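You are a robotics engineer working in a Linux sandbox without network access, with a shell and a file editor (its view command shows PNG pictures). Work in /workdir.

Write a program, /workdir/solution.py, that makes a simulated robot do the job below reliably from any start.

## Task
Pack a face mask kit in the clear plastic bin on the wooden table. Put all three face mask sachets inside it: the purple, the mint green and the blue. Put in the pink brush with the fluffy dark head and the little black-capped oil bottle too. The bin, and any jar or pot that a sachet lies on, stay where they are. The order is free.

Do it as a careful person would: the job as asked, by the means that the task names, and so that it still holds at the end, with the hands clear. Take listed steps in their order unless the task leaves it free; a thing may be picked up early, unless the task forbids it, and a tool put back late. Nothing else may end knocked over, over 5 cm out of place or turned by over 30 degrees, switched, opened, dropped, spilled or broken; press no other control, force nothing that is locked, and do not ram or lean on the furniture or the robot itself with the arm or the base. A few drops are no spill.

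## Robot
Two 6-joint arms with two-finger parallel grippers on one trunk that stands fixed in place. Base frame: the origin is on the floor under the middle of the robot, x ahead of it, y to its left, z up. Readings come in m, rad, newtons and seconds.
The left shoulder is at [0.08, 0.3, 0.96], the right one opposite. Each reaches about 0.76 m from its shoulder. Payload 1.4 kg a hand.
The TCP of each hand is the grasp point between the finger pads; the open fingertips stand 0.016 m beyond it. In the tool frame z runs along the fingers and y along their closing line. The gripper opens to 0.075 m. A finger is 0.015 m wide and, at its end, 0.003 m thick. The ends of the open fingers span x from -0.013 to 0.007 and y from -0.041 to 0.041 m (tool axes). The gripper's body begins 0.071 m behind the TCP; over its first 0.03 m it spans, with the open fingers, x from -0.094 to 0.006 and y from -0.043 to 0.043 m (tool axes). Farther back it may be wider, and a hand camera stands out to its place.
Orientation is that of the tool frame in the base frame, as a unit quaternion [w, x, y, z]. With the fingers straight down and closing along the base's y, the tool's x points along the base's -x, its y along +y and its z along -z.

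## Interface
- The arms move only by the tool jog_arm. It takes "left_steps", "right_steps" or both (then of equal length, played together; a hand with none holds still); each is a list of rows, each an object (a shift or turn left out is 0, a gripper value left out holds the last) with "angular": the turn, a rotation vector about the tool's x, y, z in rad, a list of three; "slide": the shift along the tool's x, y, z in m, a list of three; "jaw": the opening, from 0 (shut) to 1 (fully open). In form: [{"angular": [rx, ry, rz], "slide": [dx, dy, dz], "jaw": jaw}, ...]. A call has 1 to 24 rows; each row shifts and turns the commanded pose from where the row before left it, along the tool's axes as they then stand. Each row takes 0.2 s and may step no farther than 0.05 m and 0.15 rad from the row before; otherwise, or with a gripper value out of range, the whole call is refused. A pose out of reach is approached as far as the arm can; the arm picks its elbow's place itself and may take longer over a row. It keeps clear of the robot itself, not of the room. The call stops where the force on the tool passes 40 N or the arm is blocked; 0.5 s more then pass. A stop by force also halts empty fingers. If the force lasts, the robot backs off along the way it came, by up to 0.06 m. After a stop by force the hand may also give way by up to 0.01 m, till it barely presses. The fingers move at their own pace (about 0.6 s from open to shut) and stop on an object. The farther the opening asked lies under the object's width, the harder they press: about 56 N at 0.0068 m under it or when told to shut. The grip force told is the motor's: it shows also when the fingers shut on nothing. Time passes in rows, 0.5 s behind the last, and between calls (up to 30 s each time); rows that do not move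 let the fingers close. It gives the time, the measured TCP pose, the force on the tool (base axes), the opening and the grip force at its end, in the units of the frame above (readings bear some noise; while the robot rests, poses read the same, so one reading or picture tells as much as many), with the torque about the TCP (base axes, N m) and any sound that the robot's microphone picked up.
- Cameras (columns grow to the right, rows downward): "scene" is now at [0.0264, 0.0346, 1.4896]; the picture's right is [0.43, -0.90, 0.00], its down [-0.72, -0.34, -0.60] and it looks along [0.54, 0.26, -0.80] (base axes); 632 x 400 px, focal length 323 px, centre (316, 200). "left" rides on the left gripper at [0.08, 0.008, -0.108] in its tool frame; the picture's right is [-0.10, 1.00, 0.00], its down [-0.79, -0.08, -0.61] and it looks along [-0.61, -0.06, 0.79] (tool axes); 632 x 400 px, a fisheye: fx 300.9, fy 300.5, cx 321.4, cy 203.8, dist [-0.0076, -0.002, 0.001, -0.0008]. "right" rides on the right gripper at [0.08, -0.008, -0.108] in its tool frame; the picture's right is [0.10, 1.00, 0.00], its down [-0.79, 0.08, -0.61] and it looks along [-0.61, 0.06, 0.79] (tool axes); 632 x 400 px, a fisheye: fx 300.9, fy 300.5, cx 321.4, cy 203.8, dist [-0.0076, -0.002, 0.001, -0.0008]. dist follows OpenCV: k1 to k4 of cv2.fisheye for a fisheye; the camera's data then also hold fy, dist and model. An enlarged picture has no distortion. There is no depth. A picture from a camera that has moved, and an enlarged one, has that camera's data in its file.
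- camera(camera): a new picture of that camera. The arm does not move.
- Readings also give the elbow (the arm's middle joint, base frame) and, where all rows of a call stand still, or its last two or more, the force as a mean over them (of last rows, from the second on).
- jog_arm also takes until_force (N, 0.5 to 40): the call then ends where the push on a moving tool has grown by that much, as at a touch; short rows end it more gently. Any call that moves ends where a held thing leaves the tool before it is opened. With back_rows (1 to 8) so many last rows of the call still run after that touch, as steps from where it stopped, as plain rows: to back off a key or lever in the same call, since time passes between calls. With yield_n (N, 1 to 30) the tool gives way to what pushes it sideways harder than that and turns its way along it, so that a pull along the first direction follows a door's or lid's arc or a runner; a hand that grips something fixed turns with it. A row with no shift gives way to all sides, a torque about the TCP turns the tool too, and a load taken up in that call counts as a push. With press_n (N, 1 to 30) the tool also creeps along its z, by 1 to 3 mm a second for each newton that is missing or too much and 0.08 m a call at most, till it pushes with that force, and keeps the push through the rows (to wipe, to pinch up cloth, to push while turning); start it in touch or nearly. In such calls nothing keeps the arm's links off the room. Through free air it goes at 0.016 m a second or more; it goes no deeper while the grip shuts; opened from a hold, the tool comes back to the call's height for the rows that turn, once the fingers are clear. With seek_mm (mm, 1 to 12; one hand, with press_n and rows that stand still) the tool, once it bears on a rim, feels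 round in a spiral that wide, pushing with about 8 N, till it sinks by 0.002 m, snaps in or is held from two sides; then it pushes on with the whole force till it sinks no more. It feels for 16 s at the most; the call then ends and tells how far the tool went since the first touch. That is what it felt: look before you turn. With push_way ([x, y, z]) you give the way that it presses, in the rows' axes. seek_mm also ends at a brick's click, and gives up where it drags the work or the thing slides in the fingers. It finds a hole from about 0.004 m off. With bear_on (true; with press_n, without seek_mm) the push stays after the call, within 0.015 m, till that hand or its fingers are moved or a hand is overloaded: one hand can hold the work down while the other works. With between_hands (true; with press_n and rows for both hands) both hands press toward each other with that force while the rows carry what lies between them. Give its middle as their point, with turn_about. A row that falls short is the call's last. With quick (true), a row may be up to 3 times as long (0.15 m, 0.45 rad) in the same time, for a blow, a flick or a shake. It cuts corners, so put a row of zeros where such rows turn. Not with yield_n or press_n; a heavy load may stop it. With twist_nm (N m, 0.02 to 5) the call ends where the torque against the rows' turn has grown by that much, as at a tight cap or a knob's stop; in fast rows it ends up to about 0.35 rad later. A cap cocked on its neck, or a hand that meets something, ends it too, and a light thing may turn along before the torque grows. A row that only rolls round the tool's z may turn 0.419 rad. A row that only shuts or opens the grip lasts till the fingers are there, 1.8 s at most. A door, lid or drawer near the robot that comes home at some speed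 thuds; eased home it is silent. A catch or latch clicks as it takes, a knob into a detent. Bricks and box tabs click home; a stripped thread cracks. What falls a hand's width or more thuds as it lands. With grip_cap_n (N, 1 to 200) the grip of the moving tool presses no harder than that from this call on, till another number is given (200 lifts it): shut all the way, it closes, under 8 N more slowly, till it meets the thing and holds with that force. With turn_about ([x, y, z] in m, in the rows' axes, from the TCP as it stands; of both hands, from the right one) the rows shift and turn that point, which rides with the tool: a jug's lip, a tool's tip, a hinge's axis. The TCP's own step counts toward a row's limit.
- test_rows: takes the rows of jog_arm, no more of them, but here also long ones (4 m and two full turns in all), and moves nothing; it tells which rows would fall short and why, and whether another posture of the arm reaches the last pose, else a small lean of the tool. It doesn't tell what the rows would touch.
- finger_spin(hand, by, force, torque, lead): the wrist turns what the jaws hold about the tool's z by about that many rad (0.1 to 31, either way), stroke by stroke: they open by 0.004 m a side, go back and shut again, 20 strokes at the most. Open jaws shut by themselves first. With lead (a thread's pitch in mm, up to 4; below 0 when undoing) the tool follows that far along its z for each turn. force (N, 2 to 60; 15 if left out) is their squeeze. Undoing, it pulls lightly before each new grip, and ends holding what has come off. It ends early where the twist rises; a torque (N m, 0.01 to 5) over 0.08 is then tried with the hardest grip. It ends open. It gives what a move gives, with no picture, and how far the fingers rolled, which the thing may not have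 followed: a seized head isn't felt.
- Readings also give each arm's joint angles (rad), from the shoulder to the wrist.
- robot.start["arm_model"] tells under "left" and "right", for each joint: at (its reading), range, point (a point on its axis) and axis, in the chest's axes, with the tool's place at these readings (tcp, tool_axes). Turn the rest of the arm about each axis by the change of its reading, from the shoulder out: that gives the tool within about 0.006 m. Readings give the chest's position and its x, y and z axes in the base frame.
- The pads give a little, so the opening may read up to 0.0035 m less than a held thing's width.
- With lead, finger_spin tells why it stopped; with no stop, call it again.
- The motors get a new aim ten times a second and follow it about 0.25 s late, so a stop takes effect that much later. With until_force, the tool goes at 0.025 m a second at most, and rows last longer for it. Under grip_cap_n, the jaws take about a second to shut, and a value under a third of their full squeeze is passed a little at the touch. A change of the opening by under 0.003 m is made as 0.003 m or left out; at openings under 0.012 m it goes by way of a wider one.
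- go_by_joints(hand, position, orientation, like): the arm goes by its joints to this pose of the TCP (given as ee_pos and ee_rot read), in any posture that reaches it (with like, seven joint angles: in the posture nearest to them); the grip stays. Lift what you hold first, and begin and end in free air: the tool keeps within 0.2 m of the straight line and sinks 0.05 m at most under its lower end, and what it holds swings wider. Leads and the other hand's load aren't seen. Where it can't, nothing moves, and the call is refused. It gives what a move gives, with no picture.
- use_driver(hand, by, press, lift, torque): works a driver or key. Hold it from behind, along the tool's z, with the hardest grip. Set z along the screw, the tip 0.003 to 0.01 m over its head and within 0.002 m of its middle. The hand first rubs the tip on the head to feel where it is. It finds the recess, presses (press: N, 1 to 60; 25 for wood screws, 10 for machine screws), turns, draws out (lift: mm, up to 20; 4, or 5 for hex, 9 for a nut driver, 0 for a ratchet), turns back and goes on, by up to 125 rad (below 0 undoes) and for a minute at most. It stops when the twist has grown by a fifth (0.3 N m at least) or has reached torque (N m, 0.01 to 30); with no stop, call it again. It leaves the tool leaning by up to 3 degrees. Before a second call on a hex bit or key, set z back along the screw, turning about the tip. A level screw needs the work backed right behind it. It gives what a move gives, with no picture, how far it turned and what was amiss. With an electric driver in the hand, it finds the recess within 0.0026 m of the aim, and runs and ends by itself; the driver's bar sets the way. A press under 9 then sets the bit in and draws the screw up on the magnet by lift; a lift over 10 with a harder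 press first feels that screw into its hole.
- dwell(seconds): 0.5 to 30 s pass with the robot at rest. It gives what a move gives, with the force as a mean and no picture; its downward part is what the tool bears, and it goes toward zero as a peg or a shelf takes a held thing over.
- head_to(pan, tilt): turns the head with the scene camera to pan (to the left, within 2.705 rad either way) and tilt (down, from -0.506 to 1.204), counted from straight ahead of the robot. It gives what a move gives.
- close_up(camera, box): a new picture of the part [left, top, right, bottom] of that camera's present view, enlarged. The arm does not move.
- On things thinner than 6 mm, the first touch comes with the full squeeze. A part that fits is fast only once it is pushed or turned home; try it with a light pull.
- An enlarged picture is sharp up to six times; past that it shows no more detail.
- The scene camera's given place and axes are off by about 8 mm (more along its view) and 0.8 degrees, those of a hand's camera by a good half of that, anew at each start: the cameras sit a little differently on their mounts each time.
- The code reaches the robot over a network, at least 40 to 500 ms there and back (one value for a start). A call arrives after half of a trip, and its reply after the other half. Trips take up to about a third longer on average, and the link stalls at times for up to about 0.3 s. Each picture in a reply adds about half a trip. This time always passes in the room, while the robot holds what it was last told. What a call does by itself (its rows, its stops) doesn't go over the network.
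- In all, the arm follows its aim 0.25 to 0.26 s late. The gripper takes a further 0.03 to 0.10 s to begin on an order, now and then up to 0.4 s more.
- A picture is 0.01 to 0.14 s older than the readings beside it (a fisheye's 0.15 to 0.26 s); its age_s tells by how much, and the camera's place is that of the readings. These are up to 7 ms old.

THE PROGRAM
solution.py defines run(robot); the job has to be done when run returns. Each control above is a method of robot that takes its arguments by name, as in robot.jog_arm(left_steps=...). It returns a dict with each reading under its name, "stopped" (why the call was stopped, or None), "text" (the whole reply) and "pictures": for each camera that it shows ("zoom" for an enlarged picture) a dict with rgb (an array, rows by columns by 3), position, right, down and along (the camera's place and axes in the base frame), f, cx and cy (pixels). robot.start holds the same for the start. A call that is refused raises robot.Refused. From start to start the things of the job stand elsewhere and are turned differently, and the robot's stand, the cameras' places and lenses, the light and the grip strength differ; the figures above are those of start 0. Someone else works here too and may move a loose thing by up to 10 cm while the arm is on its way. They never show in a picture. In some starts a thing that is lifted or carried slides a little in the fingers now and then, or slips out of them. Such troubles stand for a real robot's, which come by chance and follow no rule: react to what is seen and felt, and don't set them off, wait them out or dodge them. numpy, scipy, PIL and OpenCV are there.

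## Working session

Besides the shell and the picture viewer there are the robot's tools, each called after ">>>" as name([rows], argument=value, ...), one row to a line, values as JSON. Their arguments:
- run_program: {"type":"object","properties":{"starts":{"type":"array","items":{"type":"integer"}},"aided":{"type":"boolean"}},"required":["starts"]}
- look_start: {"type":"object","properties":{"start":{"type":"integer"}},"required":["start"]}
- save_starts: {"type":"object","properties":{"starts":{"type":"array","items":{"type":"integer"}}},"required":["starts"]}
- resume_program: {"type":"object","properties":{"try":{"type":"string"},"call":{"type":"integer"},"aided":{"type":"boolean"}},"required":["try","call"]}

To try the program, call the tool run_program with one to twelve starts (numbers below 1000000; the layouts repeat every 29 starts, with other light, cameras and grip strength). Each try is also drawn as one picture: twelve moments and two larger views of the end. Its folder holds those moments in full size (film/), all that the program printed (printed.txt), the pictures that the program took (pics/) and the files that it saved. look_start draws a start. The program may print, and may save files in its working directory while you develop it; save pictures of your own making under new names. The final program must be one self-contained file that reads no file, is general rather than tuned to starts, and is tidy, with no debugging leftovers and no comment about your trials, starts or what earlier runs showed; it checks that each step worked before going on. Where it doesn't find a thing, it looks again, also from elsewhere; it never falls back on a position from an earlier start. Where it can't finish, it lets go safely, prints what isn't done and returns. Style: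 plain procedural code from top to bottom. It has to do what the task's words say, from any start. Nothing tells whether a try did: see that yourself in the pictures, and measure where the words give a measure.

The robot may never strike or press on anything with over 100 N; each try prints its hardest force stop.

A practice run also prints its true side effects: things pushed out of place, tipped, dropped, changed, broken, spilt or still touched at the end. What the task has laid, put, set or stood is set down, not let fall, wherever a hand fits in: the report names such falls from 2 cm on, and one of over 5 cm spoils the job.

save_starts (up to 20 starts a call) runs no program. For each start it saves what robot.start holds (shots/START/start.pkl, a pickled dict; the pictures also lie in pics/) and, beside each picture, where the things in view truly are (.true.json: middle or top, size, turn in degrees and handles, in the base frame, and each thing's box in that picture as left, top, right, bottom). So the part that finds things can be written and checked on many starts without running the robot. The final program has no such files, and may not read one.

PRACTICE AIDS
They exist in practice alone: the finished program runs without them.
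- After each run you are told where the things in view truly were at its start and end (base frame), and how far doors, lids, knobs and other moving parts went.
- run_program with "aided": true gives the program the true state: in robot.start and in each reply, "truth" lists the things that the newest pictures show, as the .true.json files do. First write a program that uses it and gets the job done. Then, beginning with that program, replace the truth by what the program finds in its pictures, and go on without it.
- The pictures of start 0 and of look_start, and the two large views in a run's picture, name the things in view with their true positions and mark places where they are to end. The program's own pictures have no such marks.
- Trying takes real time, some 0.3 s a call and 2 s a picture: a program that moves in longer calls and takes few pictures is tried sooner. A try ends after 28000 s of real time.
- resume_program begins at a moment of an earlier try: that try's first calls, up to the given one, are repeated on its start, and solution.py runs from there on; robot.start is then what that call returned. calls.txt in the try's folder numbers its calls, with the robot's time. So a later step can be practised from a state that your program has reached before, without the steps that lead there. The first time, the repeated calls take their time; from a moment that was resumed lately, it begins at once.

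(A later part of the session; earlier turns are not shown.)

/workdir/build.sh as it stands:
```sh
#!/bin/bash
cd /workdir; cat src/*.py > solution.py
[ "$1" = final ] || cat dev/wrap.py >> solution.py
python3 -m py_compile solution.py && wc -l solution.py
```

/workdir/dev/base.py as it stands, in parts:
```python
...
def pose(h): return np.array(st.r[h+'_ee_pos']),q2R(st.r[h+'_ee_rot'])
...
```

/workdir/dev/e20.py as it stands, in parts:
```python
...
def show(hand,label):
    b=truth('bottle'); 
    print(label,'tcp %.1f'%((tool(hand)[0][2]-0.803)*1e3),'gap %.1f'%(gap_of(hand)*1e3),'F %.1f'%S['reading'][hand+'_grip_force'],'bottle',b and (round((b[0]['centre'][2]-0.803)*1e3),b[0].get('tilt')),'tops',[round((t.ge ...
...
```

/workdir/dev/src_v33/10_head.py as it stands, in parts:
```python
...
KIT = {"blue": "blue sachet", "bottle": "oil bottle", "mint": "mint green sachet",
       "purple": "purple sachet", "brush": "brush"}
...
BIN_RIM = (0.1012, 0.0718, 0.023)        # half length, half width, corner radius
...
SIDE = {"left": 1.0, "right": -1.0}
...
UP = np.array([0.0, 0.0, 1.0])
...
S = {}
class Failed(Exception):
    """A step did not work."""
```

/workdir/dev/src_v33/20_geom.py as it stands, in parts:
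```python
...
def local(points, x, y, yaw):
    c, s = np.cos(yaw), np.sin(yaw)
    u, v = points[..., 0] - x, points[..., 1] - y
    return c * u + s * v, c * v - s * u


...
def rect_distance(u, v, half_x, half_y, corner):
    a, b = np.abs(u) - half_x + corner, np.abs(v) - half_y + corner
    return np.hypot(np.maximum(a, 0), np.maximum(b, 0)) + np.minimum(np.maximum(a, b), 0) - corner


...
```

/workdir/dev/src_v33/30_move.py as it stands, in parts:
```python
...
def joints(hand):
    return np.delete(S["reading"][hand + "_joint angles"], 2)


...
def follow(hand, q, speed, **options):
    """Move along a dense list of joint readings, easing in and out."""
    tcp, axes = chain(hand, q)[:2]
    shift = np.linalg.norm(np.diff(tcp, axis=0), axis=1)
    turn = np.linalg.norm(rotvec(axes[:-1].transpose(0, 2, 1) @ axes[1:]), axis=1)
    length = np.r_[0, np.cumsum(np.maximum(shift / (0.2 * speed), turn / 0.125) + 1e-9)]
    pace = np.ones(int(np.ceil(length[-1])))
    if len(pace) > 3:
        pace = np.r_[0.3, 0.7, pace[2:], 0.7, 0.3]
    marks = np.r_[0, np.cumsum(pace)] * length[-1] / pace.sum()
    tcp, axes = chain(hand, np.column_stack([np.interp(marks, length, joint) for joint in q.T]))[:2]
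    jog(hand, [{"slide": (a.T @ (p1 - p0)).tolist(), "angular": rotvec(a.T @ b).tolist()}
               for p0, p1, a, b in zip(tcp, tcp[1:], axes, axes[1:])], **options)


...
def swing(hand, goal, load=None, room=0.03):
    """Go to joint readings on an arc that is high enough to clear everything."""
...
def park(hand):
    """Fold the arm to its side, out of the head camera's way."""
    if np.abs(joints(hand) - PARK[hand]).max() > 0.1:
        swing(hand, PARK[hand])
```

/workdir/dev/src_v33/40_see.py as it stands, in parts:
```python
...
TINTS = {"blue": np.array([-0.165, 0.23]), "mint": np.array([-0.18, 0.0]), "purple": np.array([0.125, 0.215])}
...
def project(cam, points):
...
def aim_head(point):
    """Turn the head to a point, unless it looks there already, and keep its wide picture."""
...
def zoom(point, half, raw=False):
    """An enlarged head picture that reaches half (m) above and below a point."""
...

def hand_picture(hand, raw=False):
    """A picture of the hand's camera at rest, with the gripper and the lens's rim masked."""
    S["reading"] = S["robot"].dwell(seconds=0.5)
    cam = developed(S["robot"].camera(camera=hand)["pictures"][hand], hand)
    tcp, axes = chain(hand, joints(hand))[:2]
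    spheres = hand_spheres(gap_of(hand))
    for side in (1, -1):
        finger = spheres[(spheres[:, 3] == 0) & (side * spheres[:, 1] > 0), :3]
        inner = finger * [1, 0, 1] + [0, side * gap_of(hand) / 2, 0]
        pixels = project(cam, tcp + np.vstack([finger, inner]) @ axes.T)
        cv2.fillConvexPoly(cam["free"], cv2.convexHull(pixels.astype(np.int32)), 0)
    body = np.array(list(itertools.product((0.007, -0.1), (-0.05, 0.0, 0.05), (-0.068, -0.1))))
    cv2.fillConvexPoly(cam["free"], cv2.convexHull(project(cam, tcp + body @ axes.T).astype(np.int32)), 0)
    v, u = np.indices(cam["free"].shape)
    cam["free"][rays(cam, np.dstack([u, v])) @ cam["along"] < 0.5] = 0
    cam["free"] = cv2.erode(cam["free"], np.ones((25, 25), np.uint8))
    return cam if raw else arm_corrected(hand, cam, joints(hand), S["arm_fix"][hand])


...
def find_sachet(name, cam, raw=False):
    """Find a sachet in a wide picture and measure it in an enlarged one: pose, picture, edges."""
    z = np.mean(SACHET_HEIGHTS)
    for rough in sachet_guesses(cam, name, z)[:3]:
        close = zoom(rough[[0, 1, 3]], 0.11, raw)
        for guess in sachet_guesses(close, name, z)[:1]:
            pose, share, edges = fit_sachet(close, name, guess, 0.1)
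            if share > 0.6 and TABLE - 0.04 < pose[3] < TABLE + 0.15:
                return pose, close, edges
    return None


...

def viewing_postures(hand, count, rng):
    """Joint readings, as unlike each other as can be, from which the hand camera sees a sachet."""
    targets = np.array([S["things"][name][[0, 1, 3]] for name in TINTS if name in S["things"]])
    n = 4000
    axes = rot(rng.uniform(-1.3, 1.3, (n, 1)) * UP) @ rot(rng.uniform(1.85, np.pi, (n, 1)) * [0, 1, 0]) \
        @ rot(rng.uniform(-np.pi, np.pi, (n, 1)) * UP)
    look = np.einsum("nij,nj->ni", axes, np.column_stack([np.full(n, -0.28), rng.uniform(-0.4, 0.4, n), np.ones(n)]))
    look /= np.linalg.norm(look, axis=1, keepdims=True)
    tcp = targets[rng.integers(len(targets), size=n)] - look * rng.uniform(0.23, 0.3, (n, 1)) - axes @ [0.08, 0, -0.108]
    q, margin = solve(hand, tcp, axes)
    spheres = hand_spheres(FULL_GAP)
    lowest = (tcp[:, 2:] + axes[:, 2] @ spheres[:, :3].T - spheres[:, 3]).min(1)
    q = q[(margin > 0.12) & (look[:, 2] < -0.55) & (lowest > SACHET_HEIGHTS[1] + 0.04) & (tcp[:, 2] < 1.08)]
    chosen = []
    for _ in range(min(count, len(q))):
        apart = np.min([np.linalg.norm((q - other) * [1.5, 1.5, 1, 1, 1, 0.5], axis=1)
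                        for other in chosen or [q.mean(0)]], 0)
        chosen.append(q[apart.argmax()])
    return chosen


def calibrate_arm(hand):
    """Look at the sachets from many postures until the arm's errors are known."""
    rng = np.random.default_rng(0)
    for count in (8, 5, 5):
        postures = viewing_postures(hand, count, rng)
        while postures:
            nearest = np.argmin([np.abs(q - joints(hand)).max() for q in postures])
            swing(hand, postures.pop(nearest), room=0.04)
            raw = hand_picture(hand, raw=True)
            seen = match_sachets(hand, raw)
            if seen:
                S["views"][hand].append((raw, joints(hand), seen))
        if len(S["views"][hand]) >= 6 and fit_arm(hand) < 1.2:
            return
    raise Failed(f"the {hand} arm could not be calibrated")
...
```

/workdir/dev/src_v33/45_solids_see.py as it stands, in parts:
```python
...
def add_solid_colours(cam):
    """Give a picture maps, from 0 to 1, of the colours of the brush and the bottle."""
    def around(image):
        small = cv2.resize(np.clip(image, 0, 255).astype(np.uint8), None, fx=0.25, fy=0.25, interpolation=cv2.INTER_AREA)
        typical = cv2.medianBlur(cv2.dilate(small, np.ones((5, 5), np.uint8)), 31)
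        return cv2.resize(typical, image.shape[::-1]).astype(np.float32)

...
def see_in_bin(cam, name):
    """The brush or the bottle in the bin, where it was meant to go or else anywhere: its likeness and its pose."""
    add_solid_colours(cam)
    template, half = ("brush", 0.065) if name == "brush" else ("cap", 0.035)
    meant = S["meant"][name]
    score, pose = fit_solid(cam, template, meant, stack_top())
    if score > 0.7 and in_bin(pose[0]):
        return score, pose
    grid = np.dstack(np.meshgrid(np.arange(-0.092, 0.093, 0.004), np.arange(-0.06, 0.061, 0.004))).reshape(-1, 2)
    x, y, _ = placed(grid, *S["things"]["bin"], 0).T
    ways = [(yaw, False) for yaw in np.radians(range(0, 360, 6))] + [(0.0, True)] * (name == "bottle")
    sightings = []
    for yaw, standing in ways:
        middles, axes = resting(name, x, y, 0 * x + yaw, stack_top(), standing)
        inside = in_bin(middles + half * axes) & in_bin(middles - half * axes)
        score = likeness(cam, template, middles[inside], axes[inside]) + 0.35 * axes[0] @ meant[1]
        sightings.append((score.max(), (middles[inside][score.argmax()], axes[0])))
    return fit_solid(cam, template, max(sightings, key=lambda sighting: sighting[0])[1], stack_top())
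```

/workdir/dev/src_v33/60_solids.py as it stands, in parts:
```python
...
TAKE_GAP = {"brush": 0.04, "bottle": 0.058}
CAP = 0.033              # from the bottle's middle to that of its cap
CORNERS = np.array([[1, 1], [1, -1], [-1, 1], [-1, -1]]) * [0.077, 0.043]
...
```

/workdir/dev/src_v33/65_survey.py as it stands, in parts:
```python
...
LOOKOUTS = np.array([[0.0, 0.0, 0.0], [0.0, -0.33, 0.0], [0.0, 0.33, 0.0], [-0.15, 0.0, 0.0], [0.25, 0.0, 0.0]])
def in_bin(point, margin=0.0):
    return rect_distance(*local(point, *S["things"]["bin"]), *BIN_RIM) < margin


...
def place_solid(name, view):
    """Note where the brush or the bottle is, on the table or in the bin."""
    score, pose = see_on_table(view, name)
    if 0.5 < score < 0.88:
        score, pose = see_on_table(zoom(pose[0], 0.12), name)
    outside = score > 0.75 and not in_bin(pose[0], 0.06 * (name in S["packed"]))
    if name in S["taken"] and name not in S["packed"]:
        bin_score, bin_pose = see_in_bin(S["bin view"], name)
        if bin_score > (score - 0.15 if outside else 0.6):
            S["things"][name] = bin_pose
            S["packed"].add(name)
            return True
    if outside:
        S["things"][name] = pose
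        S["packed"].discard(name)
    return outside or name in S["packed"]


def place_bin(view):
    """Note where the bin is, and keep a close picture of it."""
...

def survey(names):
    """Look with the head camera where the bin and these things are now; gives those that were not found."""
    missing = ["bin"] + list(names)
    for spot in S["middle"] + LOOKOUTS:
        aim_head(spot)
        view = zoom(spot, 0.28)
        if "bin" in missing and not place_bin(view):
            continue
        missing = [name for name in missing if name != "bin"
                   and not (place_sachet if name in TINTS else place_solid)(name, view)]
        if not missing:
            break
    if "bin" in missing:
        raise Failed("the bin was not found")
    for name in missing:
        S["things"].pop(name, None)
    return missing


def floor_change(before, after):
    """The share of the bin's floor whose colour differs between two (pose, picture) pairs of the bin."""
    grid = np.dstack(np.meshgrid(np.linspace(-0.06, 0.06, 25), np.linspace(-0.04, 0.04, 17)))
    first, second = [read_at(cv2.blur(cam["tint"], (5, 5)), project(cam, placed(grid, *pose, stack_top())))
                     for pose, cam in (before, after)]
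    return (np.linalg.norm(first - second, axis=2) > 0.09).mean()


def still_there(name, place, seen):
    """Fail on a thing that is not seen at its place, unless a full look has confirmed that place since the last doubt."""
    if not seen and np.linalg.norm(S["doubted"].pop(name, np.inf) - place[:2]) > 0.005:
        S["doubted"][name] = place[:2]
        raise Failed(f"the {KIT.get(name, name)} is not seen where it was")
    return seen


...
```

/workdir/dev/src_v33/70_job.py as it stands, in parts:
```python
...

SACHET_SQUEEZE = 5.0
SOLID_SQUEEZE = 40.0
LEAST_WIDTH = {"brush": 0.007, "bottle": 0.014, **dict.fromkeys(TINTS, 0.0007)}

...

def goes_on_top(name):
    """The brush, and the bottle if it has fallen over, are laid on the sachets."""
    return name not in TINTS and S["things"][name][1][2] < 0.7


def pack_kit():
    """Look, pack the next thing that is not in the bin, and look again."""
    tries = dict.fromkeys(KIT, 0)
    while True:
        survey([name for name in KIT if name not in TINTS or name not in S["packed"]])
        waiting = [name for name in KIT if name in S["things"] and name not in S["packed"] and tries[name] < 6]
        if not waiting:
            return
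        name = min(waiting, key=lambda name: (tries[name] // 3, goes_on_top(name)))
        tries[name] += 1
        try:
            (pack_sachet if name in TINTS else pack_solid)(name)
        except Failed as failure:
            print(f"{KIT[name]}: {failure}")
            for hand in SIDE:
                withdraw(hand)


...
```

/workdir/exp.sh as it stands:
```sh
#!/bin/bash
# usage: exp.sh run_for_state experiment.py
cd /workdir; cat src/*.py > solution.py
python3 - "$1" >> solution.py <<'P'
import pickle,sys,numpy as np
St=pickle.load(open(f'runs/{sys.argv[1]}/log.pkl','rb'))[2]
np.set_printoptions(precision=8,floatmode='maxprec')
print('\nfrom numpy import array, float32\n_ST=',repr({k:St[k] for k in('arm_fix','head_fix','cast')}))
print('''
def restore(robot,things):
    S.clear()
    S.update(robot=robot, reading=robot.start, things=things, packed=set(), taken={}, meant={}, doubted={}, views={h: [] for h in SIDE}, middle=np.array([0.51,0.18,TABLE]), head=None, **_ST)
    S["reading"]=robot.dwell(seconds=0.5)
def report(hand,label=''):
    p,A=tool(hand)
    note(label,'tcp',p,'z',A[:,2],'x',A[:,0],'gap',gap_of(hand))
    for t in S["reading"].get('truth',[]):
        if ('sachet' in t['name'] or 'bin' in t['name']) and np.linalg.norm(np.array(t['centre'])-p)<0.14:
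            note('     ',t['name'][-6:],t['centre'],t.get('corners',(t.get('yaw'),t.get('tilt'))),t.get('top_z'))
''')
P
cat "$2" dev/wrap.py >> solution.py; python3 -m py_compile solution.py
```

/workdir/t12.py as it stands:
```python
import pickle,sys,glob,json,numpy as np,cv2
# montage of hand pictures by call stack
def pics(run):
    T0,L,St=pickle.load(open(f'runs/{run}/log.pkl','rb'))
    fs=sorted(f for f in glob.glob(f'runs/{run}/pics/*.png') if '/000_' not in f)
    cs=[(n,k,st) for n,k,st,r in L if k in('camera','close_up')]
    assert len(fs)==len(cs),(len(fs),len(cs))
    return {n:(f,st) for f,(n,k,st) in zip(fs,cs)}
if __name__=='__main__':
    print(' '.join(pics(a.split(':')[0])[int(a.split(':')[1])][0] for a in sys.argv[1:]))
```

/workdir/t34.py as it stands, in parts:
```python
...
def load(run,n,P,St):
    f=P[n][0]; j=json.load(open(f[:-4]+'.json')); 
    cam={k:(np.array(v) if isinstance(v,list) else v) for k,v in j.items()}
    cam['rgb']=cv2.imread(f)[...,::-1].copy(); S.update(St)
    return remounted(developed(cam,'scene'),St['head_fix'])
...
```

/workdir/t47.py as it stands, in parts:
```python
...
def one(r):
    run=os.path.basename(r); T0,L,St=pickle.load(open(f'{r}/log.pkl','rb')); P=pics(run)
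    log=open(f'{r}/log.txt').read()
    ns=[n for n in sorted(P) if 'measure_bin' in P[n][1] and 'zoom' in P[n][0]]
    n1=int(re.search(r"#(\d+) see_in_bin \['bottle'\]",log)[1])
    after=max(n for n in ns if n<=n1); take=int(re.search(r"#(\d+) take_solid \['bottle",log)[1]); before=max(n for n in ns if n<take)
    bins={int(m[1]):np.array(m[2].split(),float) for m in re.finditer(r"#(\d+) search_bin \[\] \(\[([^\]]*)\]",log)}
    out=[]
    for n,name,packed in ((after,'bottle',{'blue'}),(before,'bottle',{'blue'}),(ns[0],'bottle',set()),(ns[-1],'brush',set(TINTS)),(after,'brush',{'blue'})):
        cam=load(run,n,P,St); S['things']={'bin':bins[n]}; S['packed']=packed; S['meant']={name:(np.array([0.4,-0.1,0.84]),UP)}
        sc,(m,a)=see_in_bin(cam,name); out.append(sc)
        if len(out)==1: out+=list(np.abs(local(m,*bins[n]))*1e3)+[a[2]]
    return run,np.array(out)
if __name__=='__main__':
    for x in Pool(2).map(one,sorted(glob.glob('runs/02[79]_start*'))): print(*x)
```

```bash
cd /workdir && python3 - <<'P'
def sub(f,a,b,n=1):
    s=open(f).read(); assert s.count(a)==n,(f,a,s.count(a)); open(f,'w').write(s.replace(a,b))
sub('src/60_solids.py','CAP = 0.033              # from the bottle\'s middle to that of its cap','CAP = 0.036              # from the bottle\'s middle to the grip on its cap')
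sub('src/70_job.py','SACHET_SQUEEZE = 5.0','SACHET_SQUEEZE = 6.5')
sub('src/70_job.py','dict.fromkeys(TINTS, 0.0007)','dict.fromkeys(TINTS, 0.0004)')
sub('src/40_see.py','''def hand_picture(hand, raw=False):''','''def closer(cam, point, half, raw=False):
    """A closer look at a point of this picture; that of a hand camera is close enough as it is."""
    return cam if "dist" in cam else zoom(point, half, raw)


def hand_picture(hand, raw=False):''')
sub('src/40_see.py','close = zoom(rough[[0, 1, 3]], 0.11, raw)','close = closer(cam, rough[[0, 1, 3]], 0.11, raw)')
sub('src/65_survey.py','see_on_table(zoom(pose[0], 0.12), name)','see_on_table(closer(view, pose[0], 0.12), name)')
sub('src/40_see.py','''def viewing_postures(hand, count, rng):
    """Joint readings, as unlike each other as can be, from which the hand camera sees a sachet."""
    targets = np.array([S["things"][name][[0, 1, 3]] for name in TINTS if name in S["things"]])
''','''def viewing_postures(hand, targets, count, rng):
    """Joint readings, as unlike each other as can be, from which the hand camera sees one of these points."""
''')
sub('src/40_see.py','''    return chosen


def calibrate_arm(hand):
    """Look at the sachets from many postures until the arm's errors are known."""
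    rng = np.random.default_rng(0)
    for count in (8, 5, 5):
        postures = viewing_postures(hand, count, rng)
        while postures:
            nearest = np.argmin([np.abs(q - joints(hand)).max() for q in postures])
            swing(hand, postures.pop(nearest), room=0.04)
''','''    return chosen


def swing_to_nearest(hand, postures):
    """Go to the nearest of these postures and strike it off the list."""
    swing(hand, postures.pop(np.argmin([np.abs(q - joints(hand)).max() for q in postures])), room=0.04)


def calibrate_arm(hand):
    """Look at the sachets from many postures until the arm's errors are known."""
    rng = np.random.default_rng(0)
    sachets = np.array([S["things"][name][[0, 1, 3]] for name in TINTS if name in S["things"]])
    for count in (8, 5, 5):
        postures = viewing_postures(hand, sachets, count, rng)
        while postures:
            swing_to_nearest(hand, postures)
''')
sub('src/65_survey.py','''def survey(names):''','''def unplaced(names, view):
    """Note where these things are in a view; gives those that it does not show."""
    return [name for name in names if not (place_sachet if name in TINTS else place_solid)(name, view)]


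def survey(names):''')
s=open('src/65_survey.py').read()
a=s.index('    missing = ["bin"] + list(names)'); b=s.index('def floor_change')
s=s[:a]+'''    bin_found, missing = False, names
    for spot in S["middle"] + LOOKOUTS:
        aim_head(spot)
        view = zoom(spot, 0.28)
        bin_found = bin_found or place_bin(view)
        if bin_found:
            missing = unplaced(missing, view)
            if not missing:
                break
    if not bin_found:
        raise Failed("the bin was not found")
    for name in missing:
        S["things"].pop(name, None)
    return missing


def search_by_hand(missing):
    """Look with the hand cameras, from several sides, for things that the head camera does not find."""
    rng = np.random.default_rng(0)
    for hand in SIDE:
        postures = viewing_postures(hand, S["middle"] + LOOKOUTS + 0.05 * UP, 8, rng)
        while missing and postures:
            swing_to_nearest(hand, postures)
            missing = unplaced(missing, hand_picture(hand))
        park(hand)


'''+s[b:]
s=s.replace('''    """Fail on a thing that is not seen at its place, unless a full look has confirmed that place since the last doubt."""''','''    """Fail on a thing that is not seen at its place, unless a survey since the last such doubt found it there."""''')
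open('src/65_survey.py','w').write(s)
sub('src/70_job.py','''        survey([name for name in KIT if name not in TINTS or name not in S["packed"]])
        waiting = [name for name in KIT if name in S["things"] and name not in S["packed"] and tries[name] < 6]
        if not waiting:
''','''        missing = survey([name for name in KIT if name not in TINTS or name not in S["packed"]])
        wanted = [name for name in KIT if name not in S["packed"] and tries[name] < 6]
        if all(name in missing for name in wanted):
            search_by_hand(wanted)
        waiting = [name for name in wanted if name in S["things"] and name not in S["packed"]]
        if not waiting:
''')
sub('src/45_solids_see.py','''        small = cv2.resize(np.clip(image, 0, 255).astype(np.uint8), None, fx=0.25, fy=0.25, interpolation=cv2.INTER_AREA)
''','''        small = cv2.resize(image.clip(0, 255).astype(np.uint8), None, fx=0.25, fy=0.25, interpolation=cv2.INTER_AREA)
''')
P
cat > dev/e34.py <<'P'

_see=see_on_table
def see_on_table(cam,name):
    return _see(cam,name) if "dist" in cam else (0.0,None)
_guess=sachet_guesses
def sachet_guesses(cam,name,z):
    return _guess(cam,name,z) if "dist" in cam or name!="purple" else []
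def run(robot):
    restore(robot, {"bin": np.array([0.54,0.1611,1.9319]), "purple support": np.array([0.6592,-0.0519,0.853])})
    S["middle"][1]=0.237
    pack_kit()
    print(S["packed"])
P
./exp.sh 029_start9312 dev/e34.py;  awk 'length>120{print FILENAME": "FNR}' src/*.py
```

```text
(no output)
```

>>> resume_program(try="029_start9312", call=77, aided=true)

```text
start 9312: the program ran to its end; ended at 524 s after 227 calls; force stops 0; side effects: none; picture: runs/035_start9312/film.png
truly, at the start (base frame, m): face mask sachet middle [0.66, -0.049, 0.855], turned -90.0 degrees; clear organiser bin middle [0.541, 0.164, 0.837], turned -160.0 degrees; face mask sachet middle [0.76, 0.361, 0.897], turned -90.0 degrees; face mask sachet middle [0.58, 0.411, 0.855], turned -90.0 degrees; makeup brush middle [0.464, 0.383, 0.816], turned 124.0 degrees; oil dropper bottle middle [0.47, -0.019, 0.84], turned -90.0 degrees; lid middle [0.58, 0.411, 0.848], turned -90.0 degrees; face cream jar middle [0.58, 0.411, 0.825], turned -90.0 degrees; lid middle [0.47, -0.019, 0.874], turned -90.0 degrees; clay mask jar middle [0.66, -0.049, 0.825], turned -90.0 degrees; cotton bud pot middle [0.76, 0.361, 0.847], turned -90.0 degrees
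truly, at the end (base frame, m): face mask sachet middle [0.541, 0.151, 0.817]; clear organiser bin middle [0.541, 0.164, 0.837], turned -160.0 degrees; face mask sachet middle [0.542, 0.152, 0.817]; face mask sachet middle [0.542, 0.152, 0.817]; makeup brush middle [0.542, 0.158, 0.84], turned -114.0 degrees; oil dropper bottle middle [0.474, 0.222, 0.843], turned -117.0 degrees; dial middle [0.05, -0.72, 0.868], turned to 0.0 degrees (shut 0.0, open 355.0)
truly, parts that move: dial turns from 0 (shut) to 355 (open) degrees: 0 at the start, 0 to 0 on the way, 0 at the end
{'mint', 'purple', 'bottle', 'brush', 'blue'}
```

```bash
cd /workdir && grep -v "search_bin" runs/035_start9312/log.txt | cut -c1-150 | grep -v "(0, None)\|still_there\|plan_sachet" | tail -32; python3 - <<'P'
import pickle,glob,cv2,numpy as np
T0,L,St=pickle.load(open('runs/035_start9312/log.pkl','rb'))
fs=sorted(glob.glob('runs/035_start9312/pics/*.png')); cs=[(n,st) for n,k,st,r in L if k in('camera','close_up')]
fs=fs[-len(cs):]
ims=[cv2.imread(f) for f,(n,st) in zip(fs,cs) if 'measure_bin' in st and 'zoom' in f][-4:]
ims=[np.clip(cv2.resize(i,(632,400))*1.3,0,255).astype(np.uint8) for i in ims]
cv2.imwrite('m.png',np.vstack([np.hstack(ims[:2]),np.hstack(ims[2:])]))
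P
```

```text
#41 fit_sachet ['mint'] ([0.7596 0.3579 3.142  0.898 ], 0.6196)
#53 survey [] (bottle, purple, brush)
#57 fit_sachet ['mint'] ([0.7609 0.3556 3.1313 0.8956], 1)
#61 take_sachet ['mint', 'left'] {name:mint, grip:(0.0003581, -1, -2.399e-05), lift:([0.6969 0.3562 0.8976 0.7029 0.3562 0.9476 0.7149 0.356  1.036 ],
#75 floor_change [] 0.9976
#87 survey [] (bottle, purple, brush)
#90 see_on_table ['bottle'] (0.3007, ([0.6146 0.3903 0.816 ], [-0.7211  0.6928  0.    ]))
#90 see_on_table ['brush'] (0.9845, ([0.4601 0.3788 0.81  ], [-0.5398  0.8418  0.065 ]))
#96 see_on_table ['bottle'] (0.5544, ([ 0.4693 -0.0209  0.8415], [0. 0. 1.]))
#96 see_on_table ['bottle'] (0.5544, ([ 0.4693 -0.0209  0.8415], [0. 0. 1.]))
#96 fit_sachet ['purple'] ([ 0.6584 -0.0538  3.1351  0.8553], 0.5435)
#99 see_on_table ['bottle'] (0.485, ([0.4133 0.4279 0.816 ], [-0.5415 -0.8407  0.    ]))
#105 fit_sachet ['purple'] ([ 0.6596 -0.0529  3.1573  0.8555], 0.6848)
#105 fit_sachet ['purple'] ([ 0.6589 -0.0519  3.1559  0.856 ], 0.6848)
#108 see_on_table ['bottle'] (0.7099, ([ 0.4678 -0.0208  0.8415], [0. 0. 1.]))
#108 see_on_table ['bottle'] (0.7099, ([ 0.4678 -0.0208  0.8415], [0. 0. 1.]))
#116 see_on_table ['bottle'] (0.8813, ([ 0.4675 -0.0224  0.8415], [0. 0. 1.]))
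#117 plan_solid ['bottle'] (1.375, left, (0.5236, 1, 0.036))
#125 take_solid ['bottle', 'left'] {name:bottle, grip:(0.5236, 1, 0.036), standing:True, offset:[ 0.0135 -0.      0.03  ], gap:0.031, lift:([ 0.4655 -
#146 see_in_bin ['bottle'] (0.9589, ([0.4616 0.2258 0.8517], [0. 0. 1.]))
#146 fit_sachet ['purple'] ([ 0.6597 -0.0514  3.1417  0.856 ], 1)
#158 survey [] (brush)
#163 fit_sachet ['purple'] ([ 0.6592 -0.0547  3.1358  0.8543], 0.837)
#167 take_sachet ['purple', 'left'] {name:purple, grip:(-0.003905, -1, -0.01552), lift:([ 0.5951 -0.0693  0.8563  0.6011 -0.0693  0.9063  0.6131 -0.06
#182 floor_change [] 0.9271
#194 survey [] (brush)
#197 see_on_table ['brush'] (0.9865, ([0.4607 0.3778 0.81  ], [-0.5289  0.8487  0.065 ]))
#198 plan_solid ['brush'] (0.6765, left, (0, -1, 0))
#206 take_solid ['brush', 'left'] {name:brush, grip:(0, -1, 0), standing:False, offset:[-0.0026  0.      0.0073], gap:0.025, lift:([0.4607 0.3806 0.81
#227 see_in_bin ['brush'] (0.96, ([0.5565 0.1571 0.8238], [-0.4429 -0.8965  0.065 ]))
#227 survey [] ()
cpu 52.61 fix {left:[ 0.0068  0.0022 -0.0031  0.041   0.026   0.0001  0.0096 -0.0052 -0.0003 -0.008  -0.0034 -0.0002 -0.0011  0.0012  0.0013], right:[
```

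View /workdir/m.png

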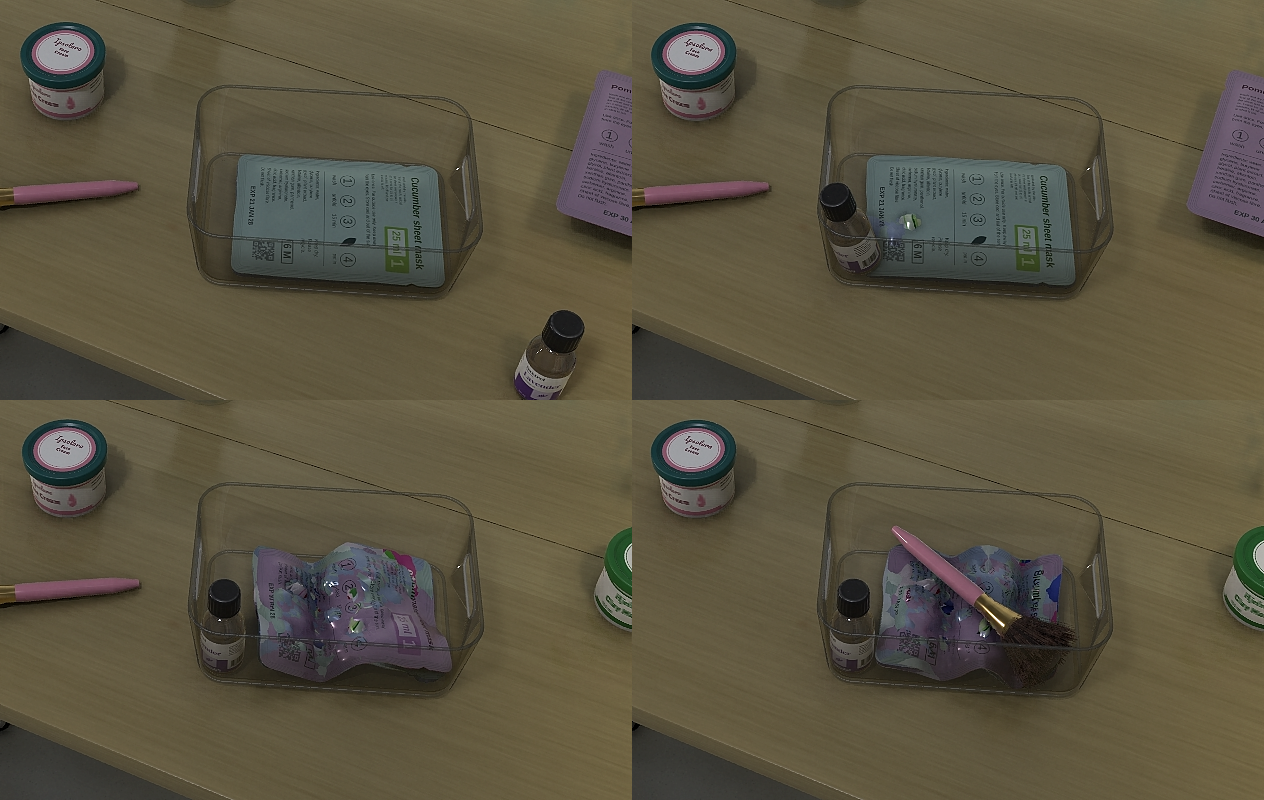

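```bash
cd /workdir && python3 - <<'P'
s=open('src/65_survey.py').read()
a=s.index('def search_by_hand'); b=s.index('def floor_change')
s=s[:a]+'''def search_by_hand(name):
    """Look with the hand cameras, from several sides, for a thing that the head camera does not find."""
    found = False
    for hand in SIDE:
        postures = viewing_postures(hand, S["middle"] + LOOKOUTS + 0.05 * UP, 10, np.random.default_rng(0))
        while postures and not found:
            swing_to_nearest(hand, postures)
            found = place_thing(name, hand_picture(hand))
        park(hand)
    return found


'''+s[b:]
a=s.index('def unplaced'); b=s.index('def survey')
s=s[:a]+'''def place_thing(name, view):
    return (place_sachet if name in TINTS else place_solid)(name, view)


'''+s[b:]
s=s.replace("missing = unplaced(missing, view)","missing = [name for name in missing if not place_thing(name, view)]")
s=s.replace('''    """Look with the head camera where the bin and these things are now; gives those that were not found."""''','''    """Look with the head camera where the bin and these things are now, and forget those that are not found."""''')
s=s.replace('''        S["things"].pop(name, None)
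    return missing
''','''        S["things"].pop(name, None)
''')
open('src/65_survey.py','w').write(s)
s=open('src/70_job.py').read()
a=s.index('def goes_on_top'); b=s.index('        tries[name] += 1\n')
s=s[:a]+'''def next_thing(tries):
    """What to pack next. Whatever lies, and is no sachet, goes on top; whatever keeps failing waits for the rest."""
    def lies(name):
        return name not in TINTS and (S["things"][name][1][2] < 0.7 if name in S["things"] else name == "brush")

    left = [name for name in KIT if name not in S["packed"] and tries[name] < 6]
    return min(left, key=lambda name: (tries[name] // 3, lies(name)), default=None)


def pack_kit():
    """Look, pack the next thing that is not in the bin, and look again."""
    tries = dict.fromkeys(KIT, 0)
    while True:
        survey([name for name in KIT if name not in TINTS or name not in S["packed"]])
        name = next_thing(tries)
        while name and name not in S["things"]:
            if not search_by_hand(name):
                print(f"{KIT[name]}: not found")
                tries[name] += 3
            name = next_thing(tries)
        if name is None:
            return
'''+s[b:]
s=s.replace('''    def lies(name):
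        return name not in TINTS and (S["things"][name][1][2] < 0.7 if name in S["things"] else name == "brush")

    left = [name for name in KIT if name not in S["packed"] and tries[name] < 6]
    return min(left, key=lambda name: (tries[name] // 3, lies(name)), default=None)
''','''    fallen = "bottle" in S["things"] and S["things"]["bottle"][1][2] < 0.7
    on_top = ("bottle", "brush") if fallen else ("brush",)
    left = [name for name in KIT if name not in S["packed"] and tries[name] < 6]
    return min(left, key=lambda name: (tries[name] // 3, name in on_top), default=None)
''').replace('''"""What to pack next. Whatever lies, and is no sachet, goes on top; whatever keeps failing waits for the rest."""''','''"""What to pack next: a fallen bottle goes on top, and whatever keeps failing waits for the rest."""''')
open('src/70_job.py','w').write(s)
P
./exp.sh 029_start9312 dev/e34.py;  awk 'length>120{print FILENAME": "FNR}' src/*.py
```

```text
(no output)
```

>>> resume_program(try="029_start9312", call=77, aided=true)

```text
start 9312: the program ran to its end; ended at 573 s after 280 calls; force stops 0; side effects: none; picture: runs/036_start9312/film.png
truly, at the start (base frame, m): face mask sachet middle [0.66, -0.049, 0.855], turned -90.0 degrees; clear organiser bin middle [0.541, 0.164, 0.837], turned -160.0 degrees; face mask sachet middle [0.76, 0.361, 0.897], turned -90.0 degrees; face mask sachet middle [0.58, 0.411, 0.855], turned -90.0 degrees; makeup brush middle [0.464, 0.383, 0.816], turned 124.0 degrees; oil dropper bottle middle [0.47, -0.019, 0.84], turned -90.0 degrees; lid middle [0.58, 0.411, 0.848], turned -90.0 degrees; face cream jar middle [0.58, 0.411, 0.825], turned -90.0 degrees; lid middle [0.47, -0.019, 0.874],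 turned -90.0 degrees; clay mask jar middle [0.66, -0.049, 0.825], turned -90.0 degrees; cotton bud pot middle [0.76, 0.361, 0.847], turned -90.0 degrees
truly, at the end (base frame, m): face mask sachet middle [0.545, 0.154, 0.816]; clear organiser bin middle [0.541, 0.164, 0.837], turned -160.0 degrees; face mask sachet middle [0.545, 0.154, 0.812]; face mask sachet middle [0.544, 0.155, 0.806]; makeup brush middle [0.554, 0.155, 0.829], turned 75.0 degrees; oil dropper bottle middle [0.472, 0.225, 0.844], turned -133.0 degrees
truly, parts that move: dial turns from 0 (shut) to 355 (open) degrees: 0 at the start, 0 to 0 on the way, 0 at the end
purple sachet: no way to take it was found
{'mint', 'blue', 'bottle', 'purple', 'brush'}
```

```bash
cd /workdir && grep -B7 -A6 FAILED runs/036_start9312/log.txt | cut -c1-150
```

```text
#144 see_on_table ['brush'] (0, None)
#144 survey [] None
#150 fit_sachet ['purple'] ([ 0.6336 -0.0421  0.0264  0.8637], 0.587)
#153 fit_sachet ['purple'] ([ 0.6399 -0.042   3.1405  0.8862], 0.4022)
#159 fit_sachet ['purple'] ([ 0.714  -0.1202  0.0198  0.8158], 0.7717)
#159 fit_sachet ['purple'] ([ 0.7401 -0.1502 -0.007   0.8025], 0.7174)
#161 plan_sachet ['purple'] (inf, None, None, None)
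#161 FAILED no way to take it was found in run>run>pack_kit>pack_sachet
#165 search_bin [] ([0.5403 0.1614 1.9348], [ 0.9526  0.7807  0.9268  0.9926  0.6189  0.9664  0.9893  0.9918  0.3555  0.7408  0.944  -0.2731])
#165 see_on_table ['bottle'] (0, None)
#165 fit_sachet ['purple'] ([ 0.7401 -0.1502 -0.007   0.8025], 0)
#165 see_on_table ['brush'] (0, None)
#168 fit_sachet ['purple'] ([ 0.7182 -0.1438  0.1676  0.8025], 0.06522)
#168 see_on_table ['brush'] (0, None)
```

```bash
cd /workdir && ./build.sh final && python3 - <<'P'
import ast,re
src=open('solution.py').read(); t=ast.parse(src)
names=[n.name for n in t.body if isinstance(n,(ast.FunctionDef,ast.ClassDef))]
for n in t.body:
    if isinstance(n,ast.Assign): names+=[x.id for tg in n.targets for x in ast.walk(tg) if isinstance(x,ast.Name)]
print('unused globals',[n for n in names if len(re.findall(r'\b%s\b'%n,src))<2])
for f in ast.walk(t):
    if isinstance(f,ast.FunctionDef):
        st={x.id for x in ast.walk(f) if isinstance(x,ast.Name) and isinstance(x.ctx,ast.Store)}|{a.arg for a in f.args.args}
        ld={x.id for x in ast.walk(f) if isinstance(x,ast.Name) and isinstance(x.ctx,ast.Load)}
        if st-ld-{'_'}: print(f.name,st-ld)
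        sh=(st&set(names))
        if sh: print('shadows',f.name,sh)
print([f.name for f in t.body if isinstance(f,ast.FunctionDef) and not ast.get_docstring(f)])
P
grep -n "^$" -c solution.py; python3 -m pycodestyle --max-line-length=120 solution.py 2>/dev/null | head; sed -n '/^def place_sachet/,/^def floor_change/p' solution.py
```

```text
1571 solution.py
unused globals ['run']
shadows follow {'marks'}
['rot', 'rotvec', 'heading', 'local', 'rect_distance', 'prism_distance', 'segment_distance', 'shoulder', 'stack_top', 'joints', 'tool', 'gap_of', 'set_gap', 'project', 'rays', 'on_plane', 'read_at', 'shifted', 'opened', 'in_reach', 'edge_misfit', 'in_bin', 'place_thing', 'shut', 'holds', 'check_hold', 'carry', 'pack_solid', 'pack_sachet', 'run']
299
def place_sachet(name, view):
    """Note where a sachet lies in this view, and on what."""
    if name in S["taken"] and floor_change(S["taken"].pop(name), (S["things"]["bin"], S["bin view"])) > 0.3:
        S["packed"].add(name)
        return True
    if name in S["things"]:
        pose, share, _ = fit_sachet(view, name, S["things"][name], 1e-4)
        if share > 0.6 and np.linalg.norm((pose - S["things"][name])[:2]) < 0.005:
            return True
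    found = find_sachet(name, view)
    if found is None:
        return False
    rough, close, _ = found
    height = min(SACHET_HEIGHTS + (TABLE + SACHET_THICK / 2,), key=lambda z: abs(z - rough[3]))
    x, y, _ = on_plane(close, project(close, rough[[0, 1, 3]]), height)
    S["things"][name] = pose = fit_sachet(close, name, np.array([x, y, rough[2], height]), 1e-4)[0]
    support = S["things"].get(name + " support")
    if pose[3] > TABLE + 0.02 and (support is None or np.linalg.norm(support[:2] - pose[:2]) > 0.03):
        S["things"][name + " support"] = pose[[0, 1, 3]] - 0.003 * UP
    return True


def place_solid(name, view):
    """Note where the brush or the bottle is, on the table or in the bin."""
    score, pose = see_on_table(view, name)
    if 0.5 < score < 0.88:
        score, pose = see_on_table(closer(view, pose[0], 0.12), name)
    outside = score > 0.75 and not in_bin(pose[0], 0.06 * (name in S["packed"]))
    if name in S["taken"] and name not in S["packed"]:
        bin_score, bin_pose = see_in_bin(S["bin view"], name)
        if bin_score > (score - 0.15 if outside else 0.6):
            S["things"][name] = bin_pose
            S["packed"].add(name)
            return True
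    if outside:
        S["things"][name] = pose
        S["packed"].discard(name)
    return outside or name in S["packed"]


def place_bin(view):
    """Note where the bin is, and keep a close picture of it."""
    found = measure_bin(S["things"]["bin"]) if "bin" in S["things"] else None
    found = found or find_bin(view)
    if found:
        for name in S["packed"] & S["things"].keys():
            middle, axis = S["things"][name]
            S["things"][name] = middle + (found[0] - S["things"]["bin"]) * [1, 1, 0], axis
        S["things"]["bin"], S["bin view"] = found
    return bool(found)


def place_thing(name, view):
    return (place_sachet if name in TINTS else place_solid)(name, view)


def survey(names):
    """Look with the head camera where the bin and these things are now, and forget those that are not found."""
    bin_found, missing = False, names
    for spot in S["middle"] + LOOKOUTS:
        aim_head(spot)
        view = zoom(spot, 0.28)
        bin_found = bin_found or place_bin(view)
        if bin_found:
            missing = [name for name in missing if not place_thing(name, view)]
            if not missing:
                break
    if not bin_found:
        raise Failed("the bin was not found")
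    for name in missing:
        S["things"].pop(name, None)


def search_by_hand(name):
    """Look with the hand cameras, from several sides, for a thing that the head camera does not find."""
    found = False
    for hand in SIDE:
        postures = viewing_postures(hand, S["middle"] + LOOKOUTS + 0.05 * UP, 10, np.random.default_rng(0))
        while postures and not found:
            swing_to_nearest(hand, postures)
            found = place_thing(name, hand_picture(hand))
        park(hand)
    return found


def floor_change(before, after):
```

```bash
cd /workdir && sed -i 's/    marks = np.r_\[0, np.cumsum(pace)\]/    stops = np.r_[0, np.cumsum(pace)]/; s/np.interp(marks, length, joint)/np.interp(stops, length, joint)/' src/30_move.py && cat > t52.py <<'P'
from t34 import *
O=[];G=[]
for r in sorted(glob.glob('runs/033_start*')):
    T0,L,St=pickle.load(open(f'{r}/log.pkl','rb')); S.update(St); log=open(f'{r}/log.txt').read()
    for name in('bottle','brush'):
        t=int(re.search(r"#(\d+) take_solid \['%s"%name,log)[1])
        for m in re.finditer(r"#(\d+) see_on_table \['%s'\] \(([\d.]+), \(\[([^\]]*)\]"%name,log):
            p=np.array(m[3].split(),float); d=rect_distance(*local(p,*S['things']['bin']),*BIN_RIM)
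            if int(m[1])>t and d>0.03: O.append((float(m[2]),round(d,3),name,r[-4:],m[1]))
            if int(m[1])<t: G.append((float(m[2]),name,r[-4:],m[1]))
print(sorted(O)[::-1][:8]); print(sorted(G)[:8])
P
python3 t52.py; grep -h "see_in_bin" runs/033_*/log.txt | awk '{print $3,$4}' | sort | cut -c1-18 | tr '\n' ' '
```

```text
[(0.6573, np.float64(0.041), 'bottle', '9349', '153'), (0.6431, np.float64(0.041), 'bottle', '9349', '161'), (0.5929, np.float64(0.415), 'bottle', '9351', '175'), (0.581, np.float64(0.416), 'bottle', '9351', '209'), (0.5195, np.float64(0.381), 'bottle', '9360', '162'), (0.4594, np.float64(0.201), 'bottle', '9359', '151'), (0.3901, np.float64(0.211), 'bottle', '9359', '172'), (0.3769, np.float64(0.208), 'bottle', '9359', '211')]
[(0.9146, 'bottle', '9338', '99'), (0.9321, 'bottle', '9339', '100'), (0.9325, 'bottle', '9338', '23'), (0.9338, 'bottle', '9339', '23'), (0.9431, 'bottle', '9338', '78'), (0.9496, 'bottle', '9361', '23'), (0.9511, 'bottle', '9361', '77'), (0.9532, 'bottle', '9351', '76')]
['bottle'] (0.6244 ['bottle'] (0.9045 ['bottle'] (0.9169 ['bottle'] (0.9205 ['bottle'] (0.9334 ['bottle'] (0.9569 ['bottle'] (0.9653 ['bottle'] (0.967, ['bottle'] (0.9743 ['bottle'] (0.9834 ['bottle'] (0.9856 ['bottle'] (0.9948 ['brush'] (0.7415, ['brush'] (0.8023, ['brush'] (0.8962, ['brush'] (0.9222, ['brush'] (0.9752, ['brush'] (0.9838, ['brush'] (0.986, ['brush'] (0.9948, ['brush'] (0.9962, ['brush'] (0.9976, ['brush'] (0.9993, ['brush'] (1, 
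```

```bash
cd /workdir && grep -H "see_in_bin.*(0\.[67]" runs/033_*/log.txt | cut -c1-140; cat > t53.py <<'P'
from t34 import *
ims=[]
for run,name in [a.split(':') for a in sys.argv[1:]]:
    T0,L,St=pickle.load(open(f'runs/{run}/log.pkl','rb')); P=pics(run); log=open(f'runs/{run}/log.txt').read()
    m=re.search(r"#(\d+) see_in_bin \['%s'\] \([\d.]+, \(\[([^\]]*)\], \[([^\]]*)\]"%name,log); n1=int(m[1]); mid,ax=[np.array(m[i].split(),float) for i in(2,3)]
    n=max(n for n in P if 'measure_bin' in P[n][1] and 'zoom' in P[n][0] and n<=n1)
    cam=load(run,n,P,St); add_solid_colours(cam); im=np.clip(cam['rgb'][...,::-1]*1.3,0,255).astype(np.uint8).copy()
    for t in np.linspace(-1,1,9): cv2.circle(im,tuple(np.round(project(cam,mid+t*ax*(0.04 if name=='bottle' else 0.085))).astype(int)),1,(0,255,0),-1)
    k=cv2.cvtColor((cam['black' if name=='bottle' else 'pink']*255).astype(np.uint8),cv2.COLOR_GRAY2BGR)
    ims.append(np.hstack([cv2.resize(x,(632,400)) for x in(im,k)]))
cv2.imwrite('m.png',np.vstack(ims))
P
python3 t53.py $(grep -H "see_in_bin.*(0\.[67]" runs/033_*/log.txt | sed -E "s#runs/([^/]*)/.*\['(\w+)'\].*#\1:\2#")
```

```text
runs/033_start9345/log.txt:#128 see_in_bin ['bottle'] (0.6244, ([0.2881 0.1732 0.8481], [0. 0. 1.]))
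runs/033_start9345/log.txt:#205 see_in_bin ['brush'] (0.7415, ([0.385  0.1532 0.8238], [-0.5697 -0.8219  0.065 ]))
```

View /workdir/m.png

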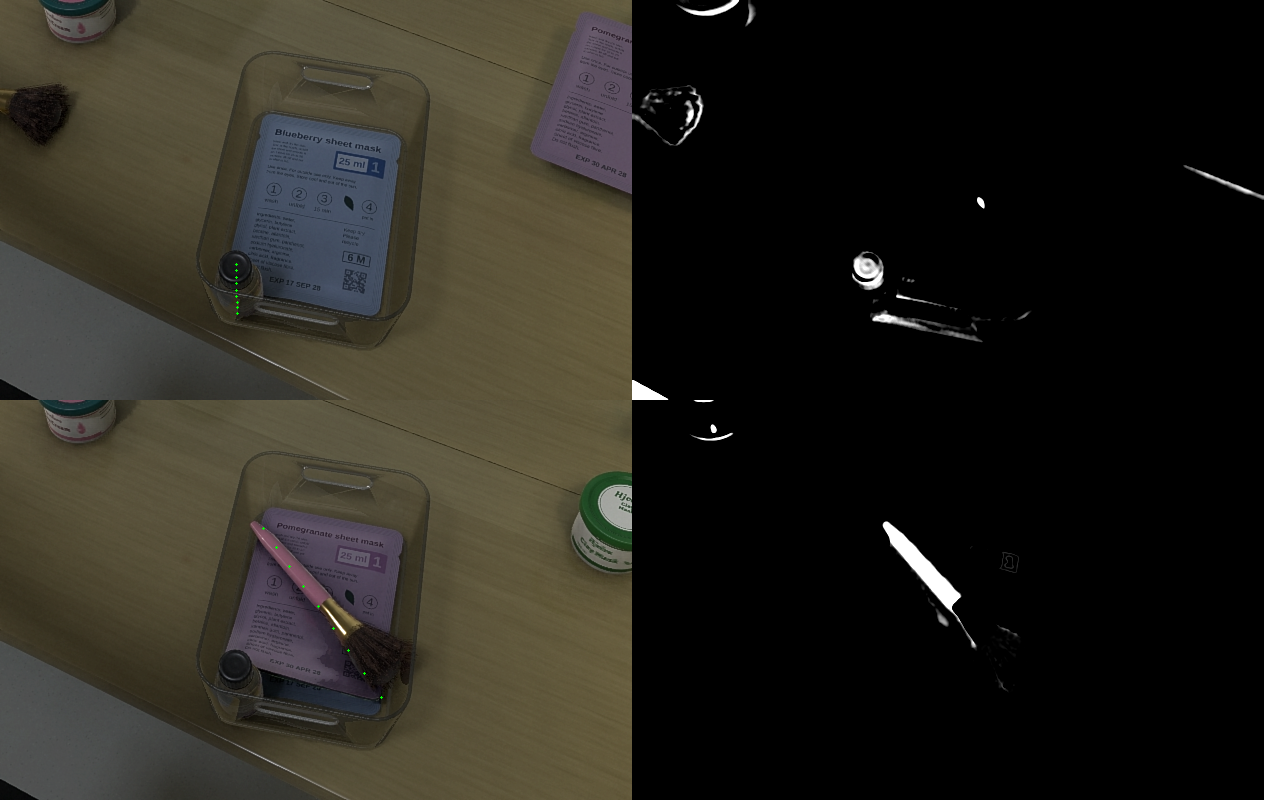

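```bash
cd /workdir && python3 - <<'P'
def sub(f,a,b,n=1):
    s=open(f).read(); assert s.count(a)==n,(f,a,s.count(a)); open(f,'w').write(s.replace(a,b))
sub('src/45_solids_see.py','    if score > 0.7 and in_bin(pose[0]):','    if score > (0.7 if name == "brush" else 0.5) and in_bin(pose[0]):')
sub('src/65_survey.py','(score - 0.15 if outside else 0.6)','(score - 0.15 if outside else 0.4)')
P
sed -i "s/S\['meant'\]={name:(np.array(\[0.4,-0.1,0.84\]),UP)}/S['meant']={name:pose_in_bin(name,np.r_[CORNERS[n%4],0],True) if name=='bottle' else pose_in_bin(name,np.r_[0,0,0.5],False)}/; s/runs\/02\[79\]_start\*/runs\/0[23][39]_start9*/" t47.py && OMP_NUM_THREADS=1 python3 t47.py | cut -c1-80
```

```text
029_start9311 [ 0.85 87.97 44.5   1.    0.11  0.    1.    0.  ]
029_start9312 [ 1.   84.18 48.47  1.    0.02  0.    0.95  0.07]
029_start9313 [ 1.   80.02 41.84  1.    0.11  0.01  0.85  0.05]
029_start9314 [ 0.11 23.97 49.3   1.    0.11  0.    0.97  0.02]
029_start9315 [ 0.87 87.48 42.14  1.    0.14  0.    0.97  0.01]
029_start9317 [ 0.93 89.73 41.76  1.    0.11  0.    0.84  0.11]
029_start9318 [ 0.91 88.29 42.22  1.    0.1   0.    0.99  0.09]
029_start9319 [ 0.84 86.23 44.08  1.    0.11  0.    0.38  0.03]
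029_start9320 [ 0.99 69.69 43.83  1.    0.11  0.    0.98  0.06]
029_start9326 [ 0.78 87.02 44.44  1.    0.16  0.06  1.    0.  ]
029_start9327 [ 0.91 89.81 45.61  1.    0.11  0.    0.27  0.  ]
029_start9329 [ 0.91 91.52 44.12  1.    0.09  0.    0.27  0.  ]
033_start9338 [ 0.93 87.62 40.92  1.    0.09  0.    1.    0.01]
033_start9339 [ 0.95 83.44 40.24  1.    0.04  0.01  0.73  0.08]
033_start9343 [ 0.97 86.61 35.73  1.    0.11  0.    0.71  0.05]
033_start9345 [ 0.62 88.87 42.68  1.    0.11  0.02  0.31  0.  ]
033_start9347 [ 0.91 90.08 40.35  1.    0.1   0.    0.56  0.08]
033_start9349 [ 0.98 75.43 40.96  1.    0.12  0.    0.99  0.06]
033_start9351 [ 0.99 74.66 42.84  1.    0.1   0.    0.98  0.1 ]
033_start9359 [ 0.92 91.12 40.68  1.    0.11  0.    1.    0.01]
033_start9360 [ 0.97 87.26 42.42  1.    0.09  0.01  1.    0.  ]
033_start9361 [ 0.96 85.11 49.74  1.    0.02  0.02  0.98  0.1 ]
033_start9362 [ 0.99 75.55 42.82  1.    0.15  0.03  0.98  0.01]
033_start9363 [ 0.91 89.5  44.99  1.    0.11  0.    1.    0.06]
```

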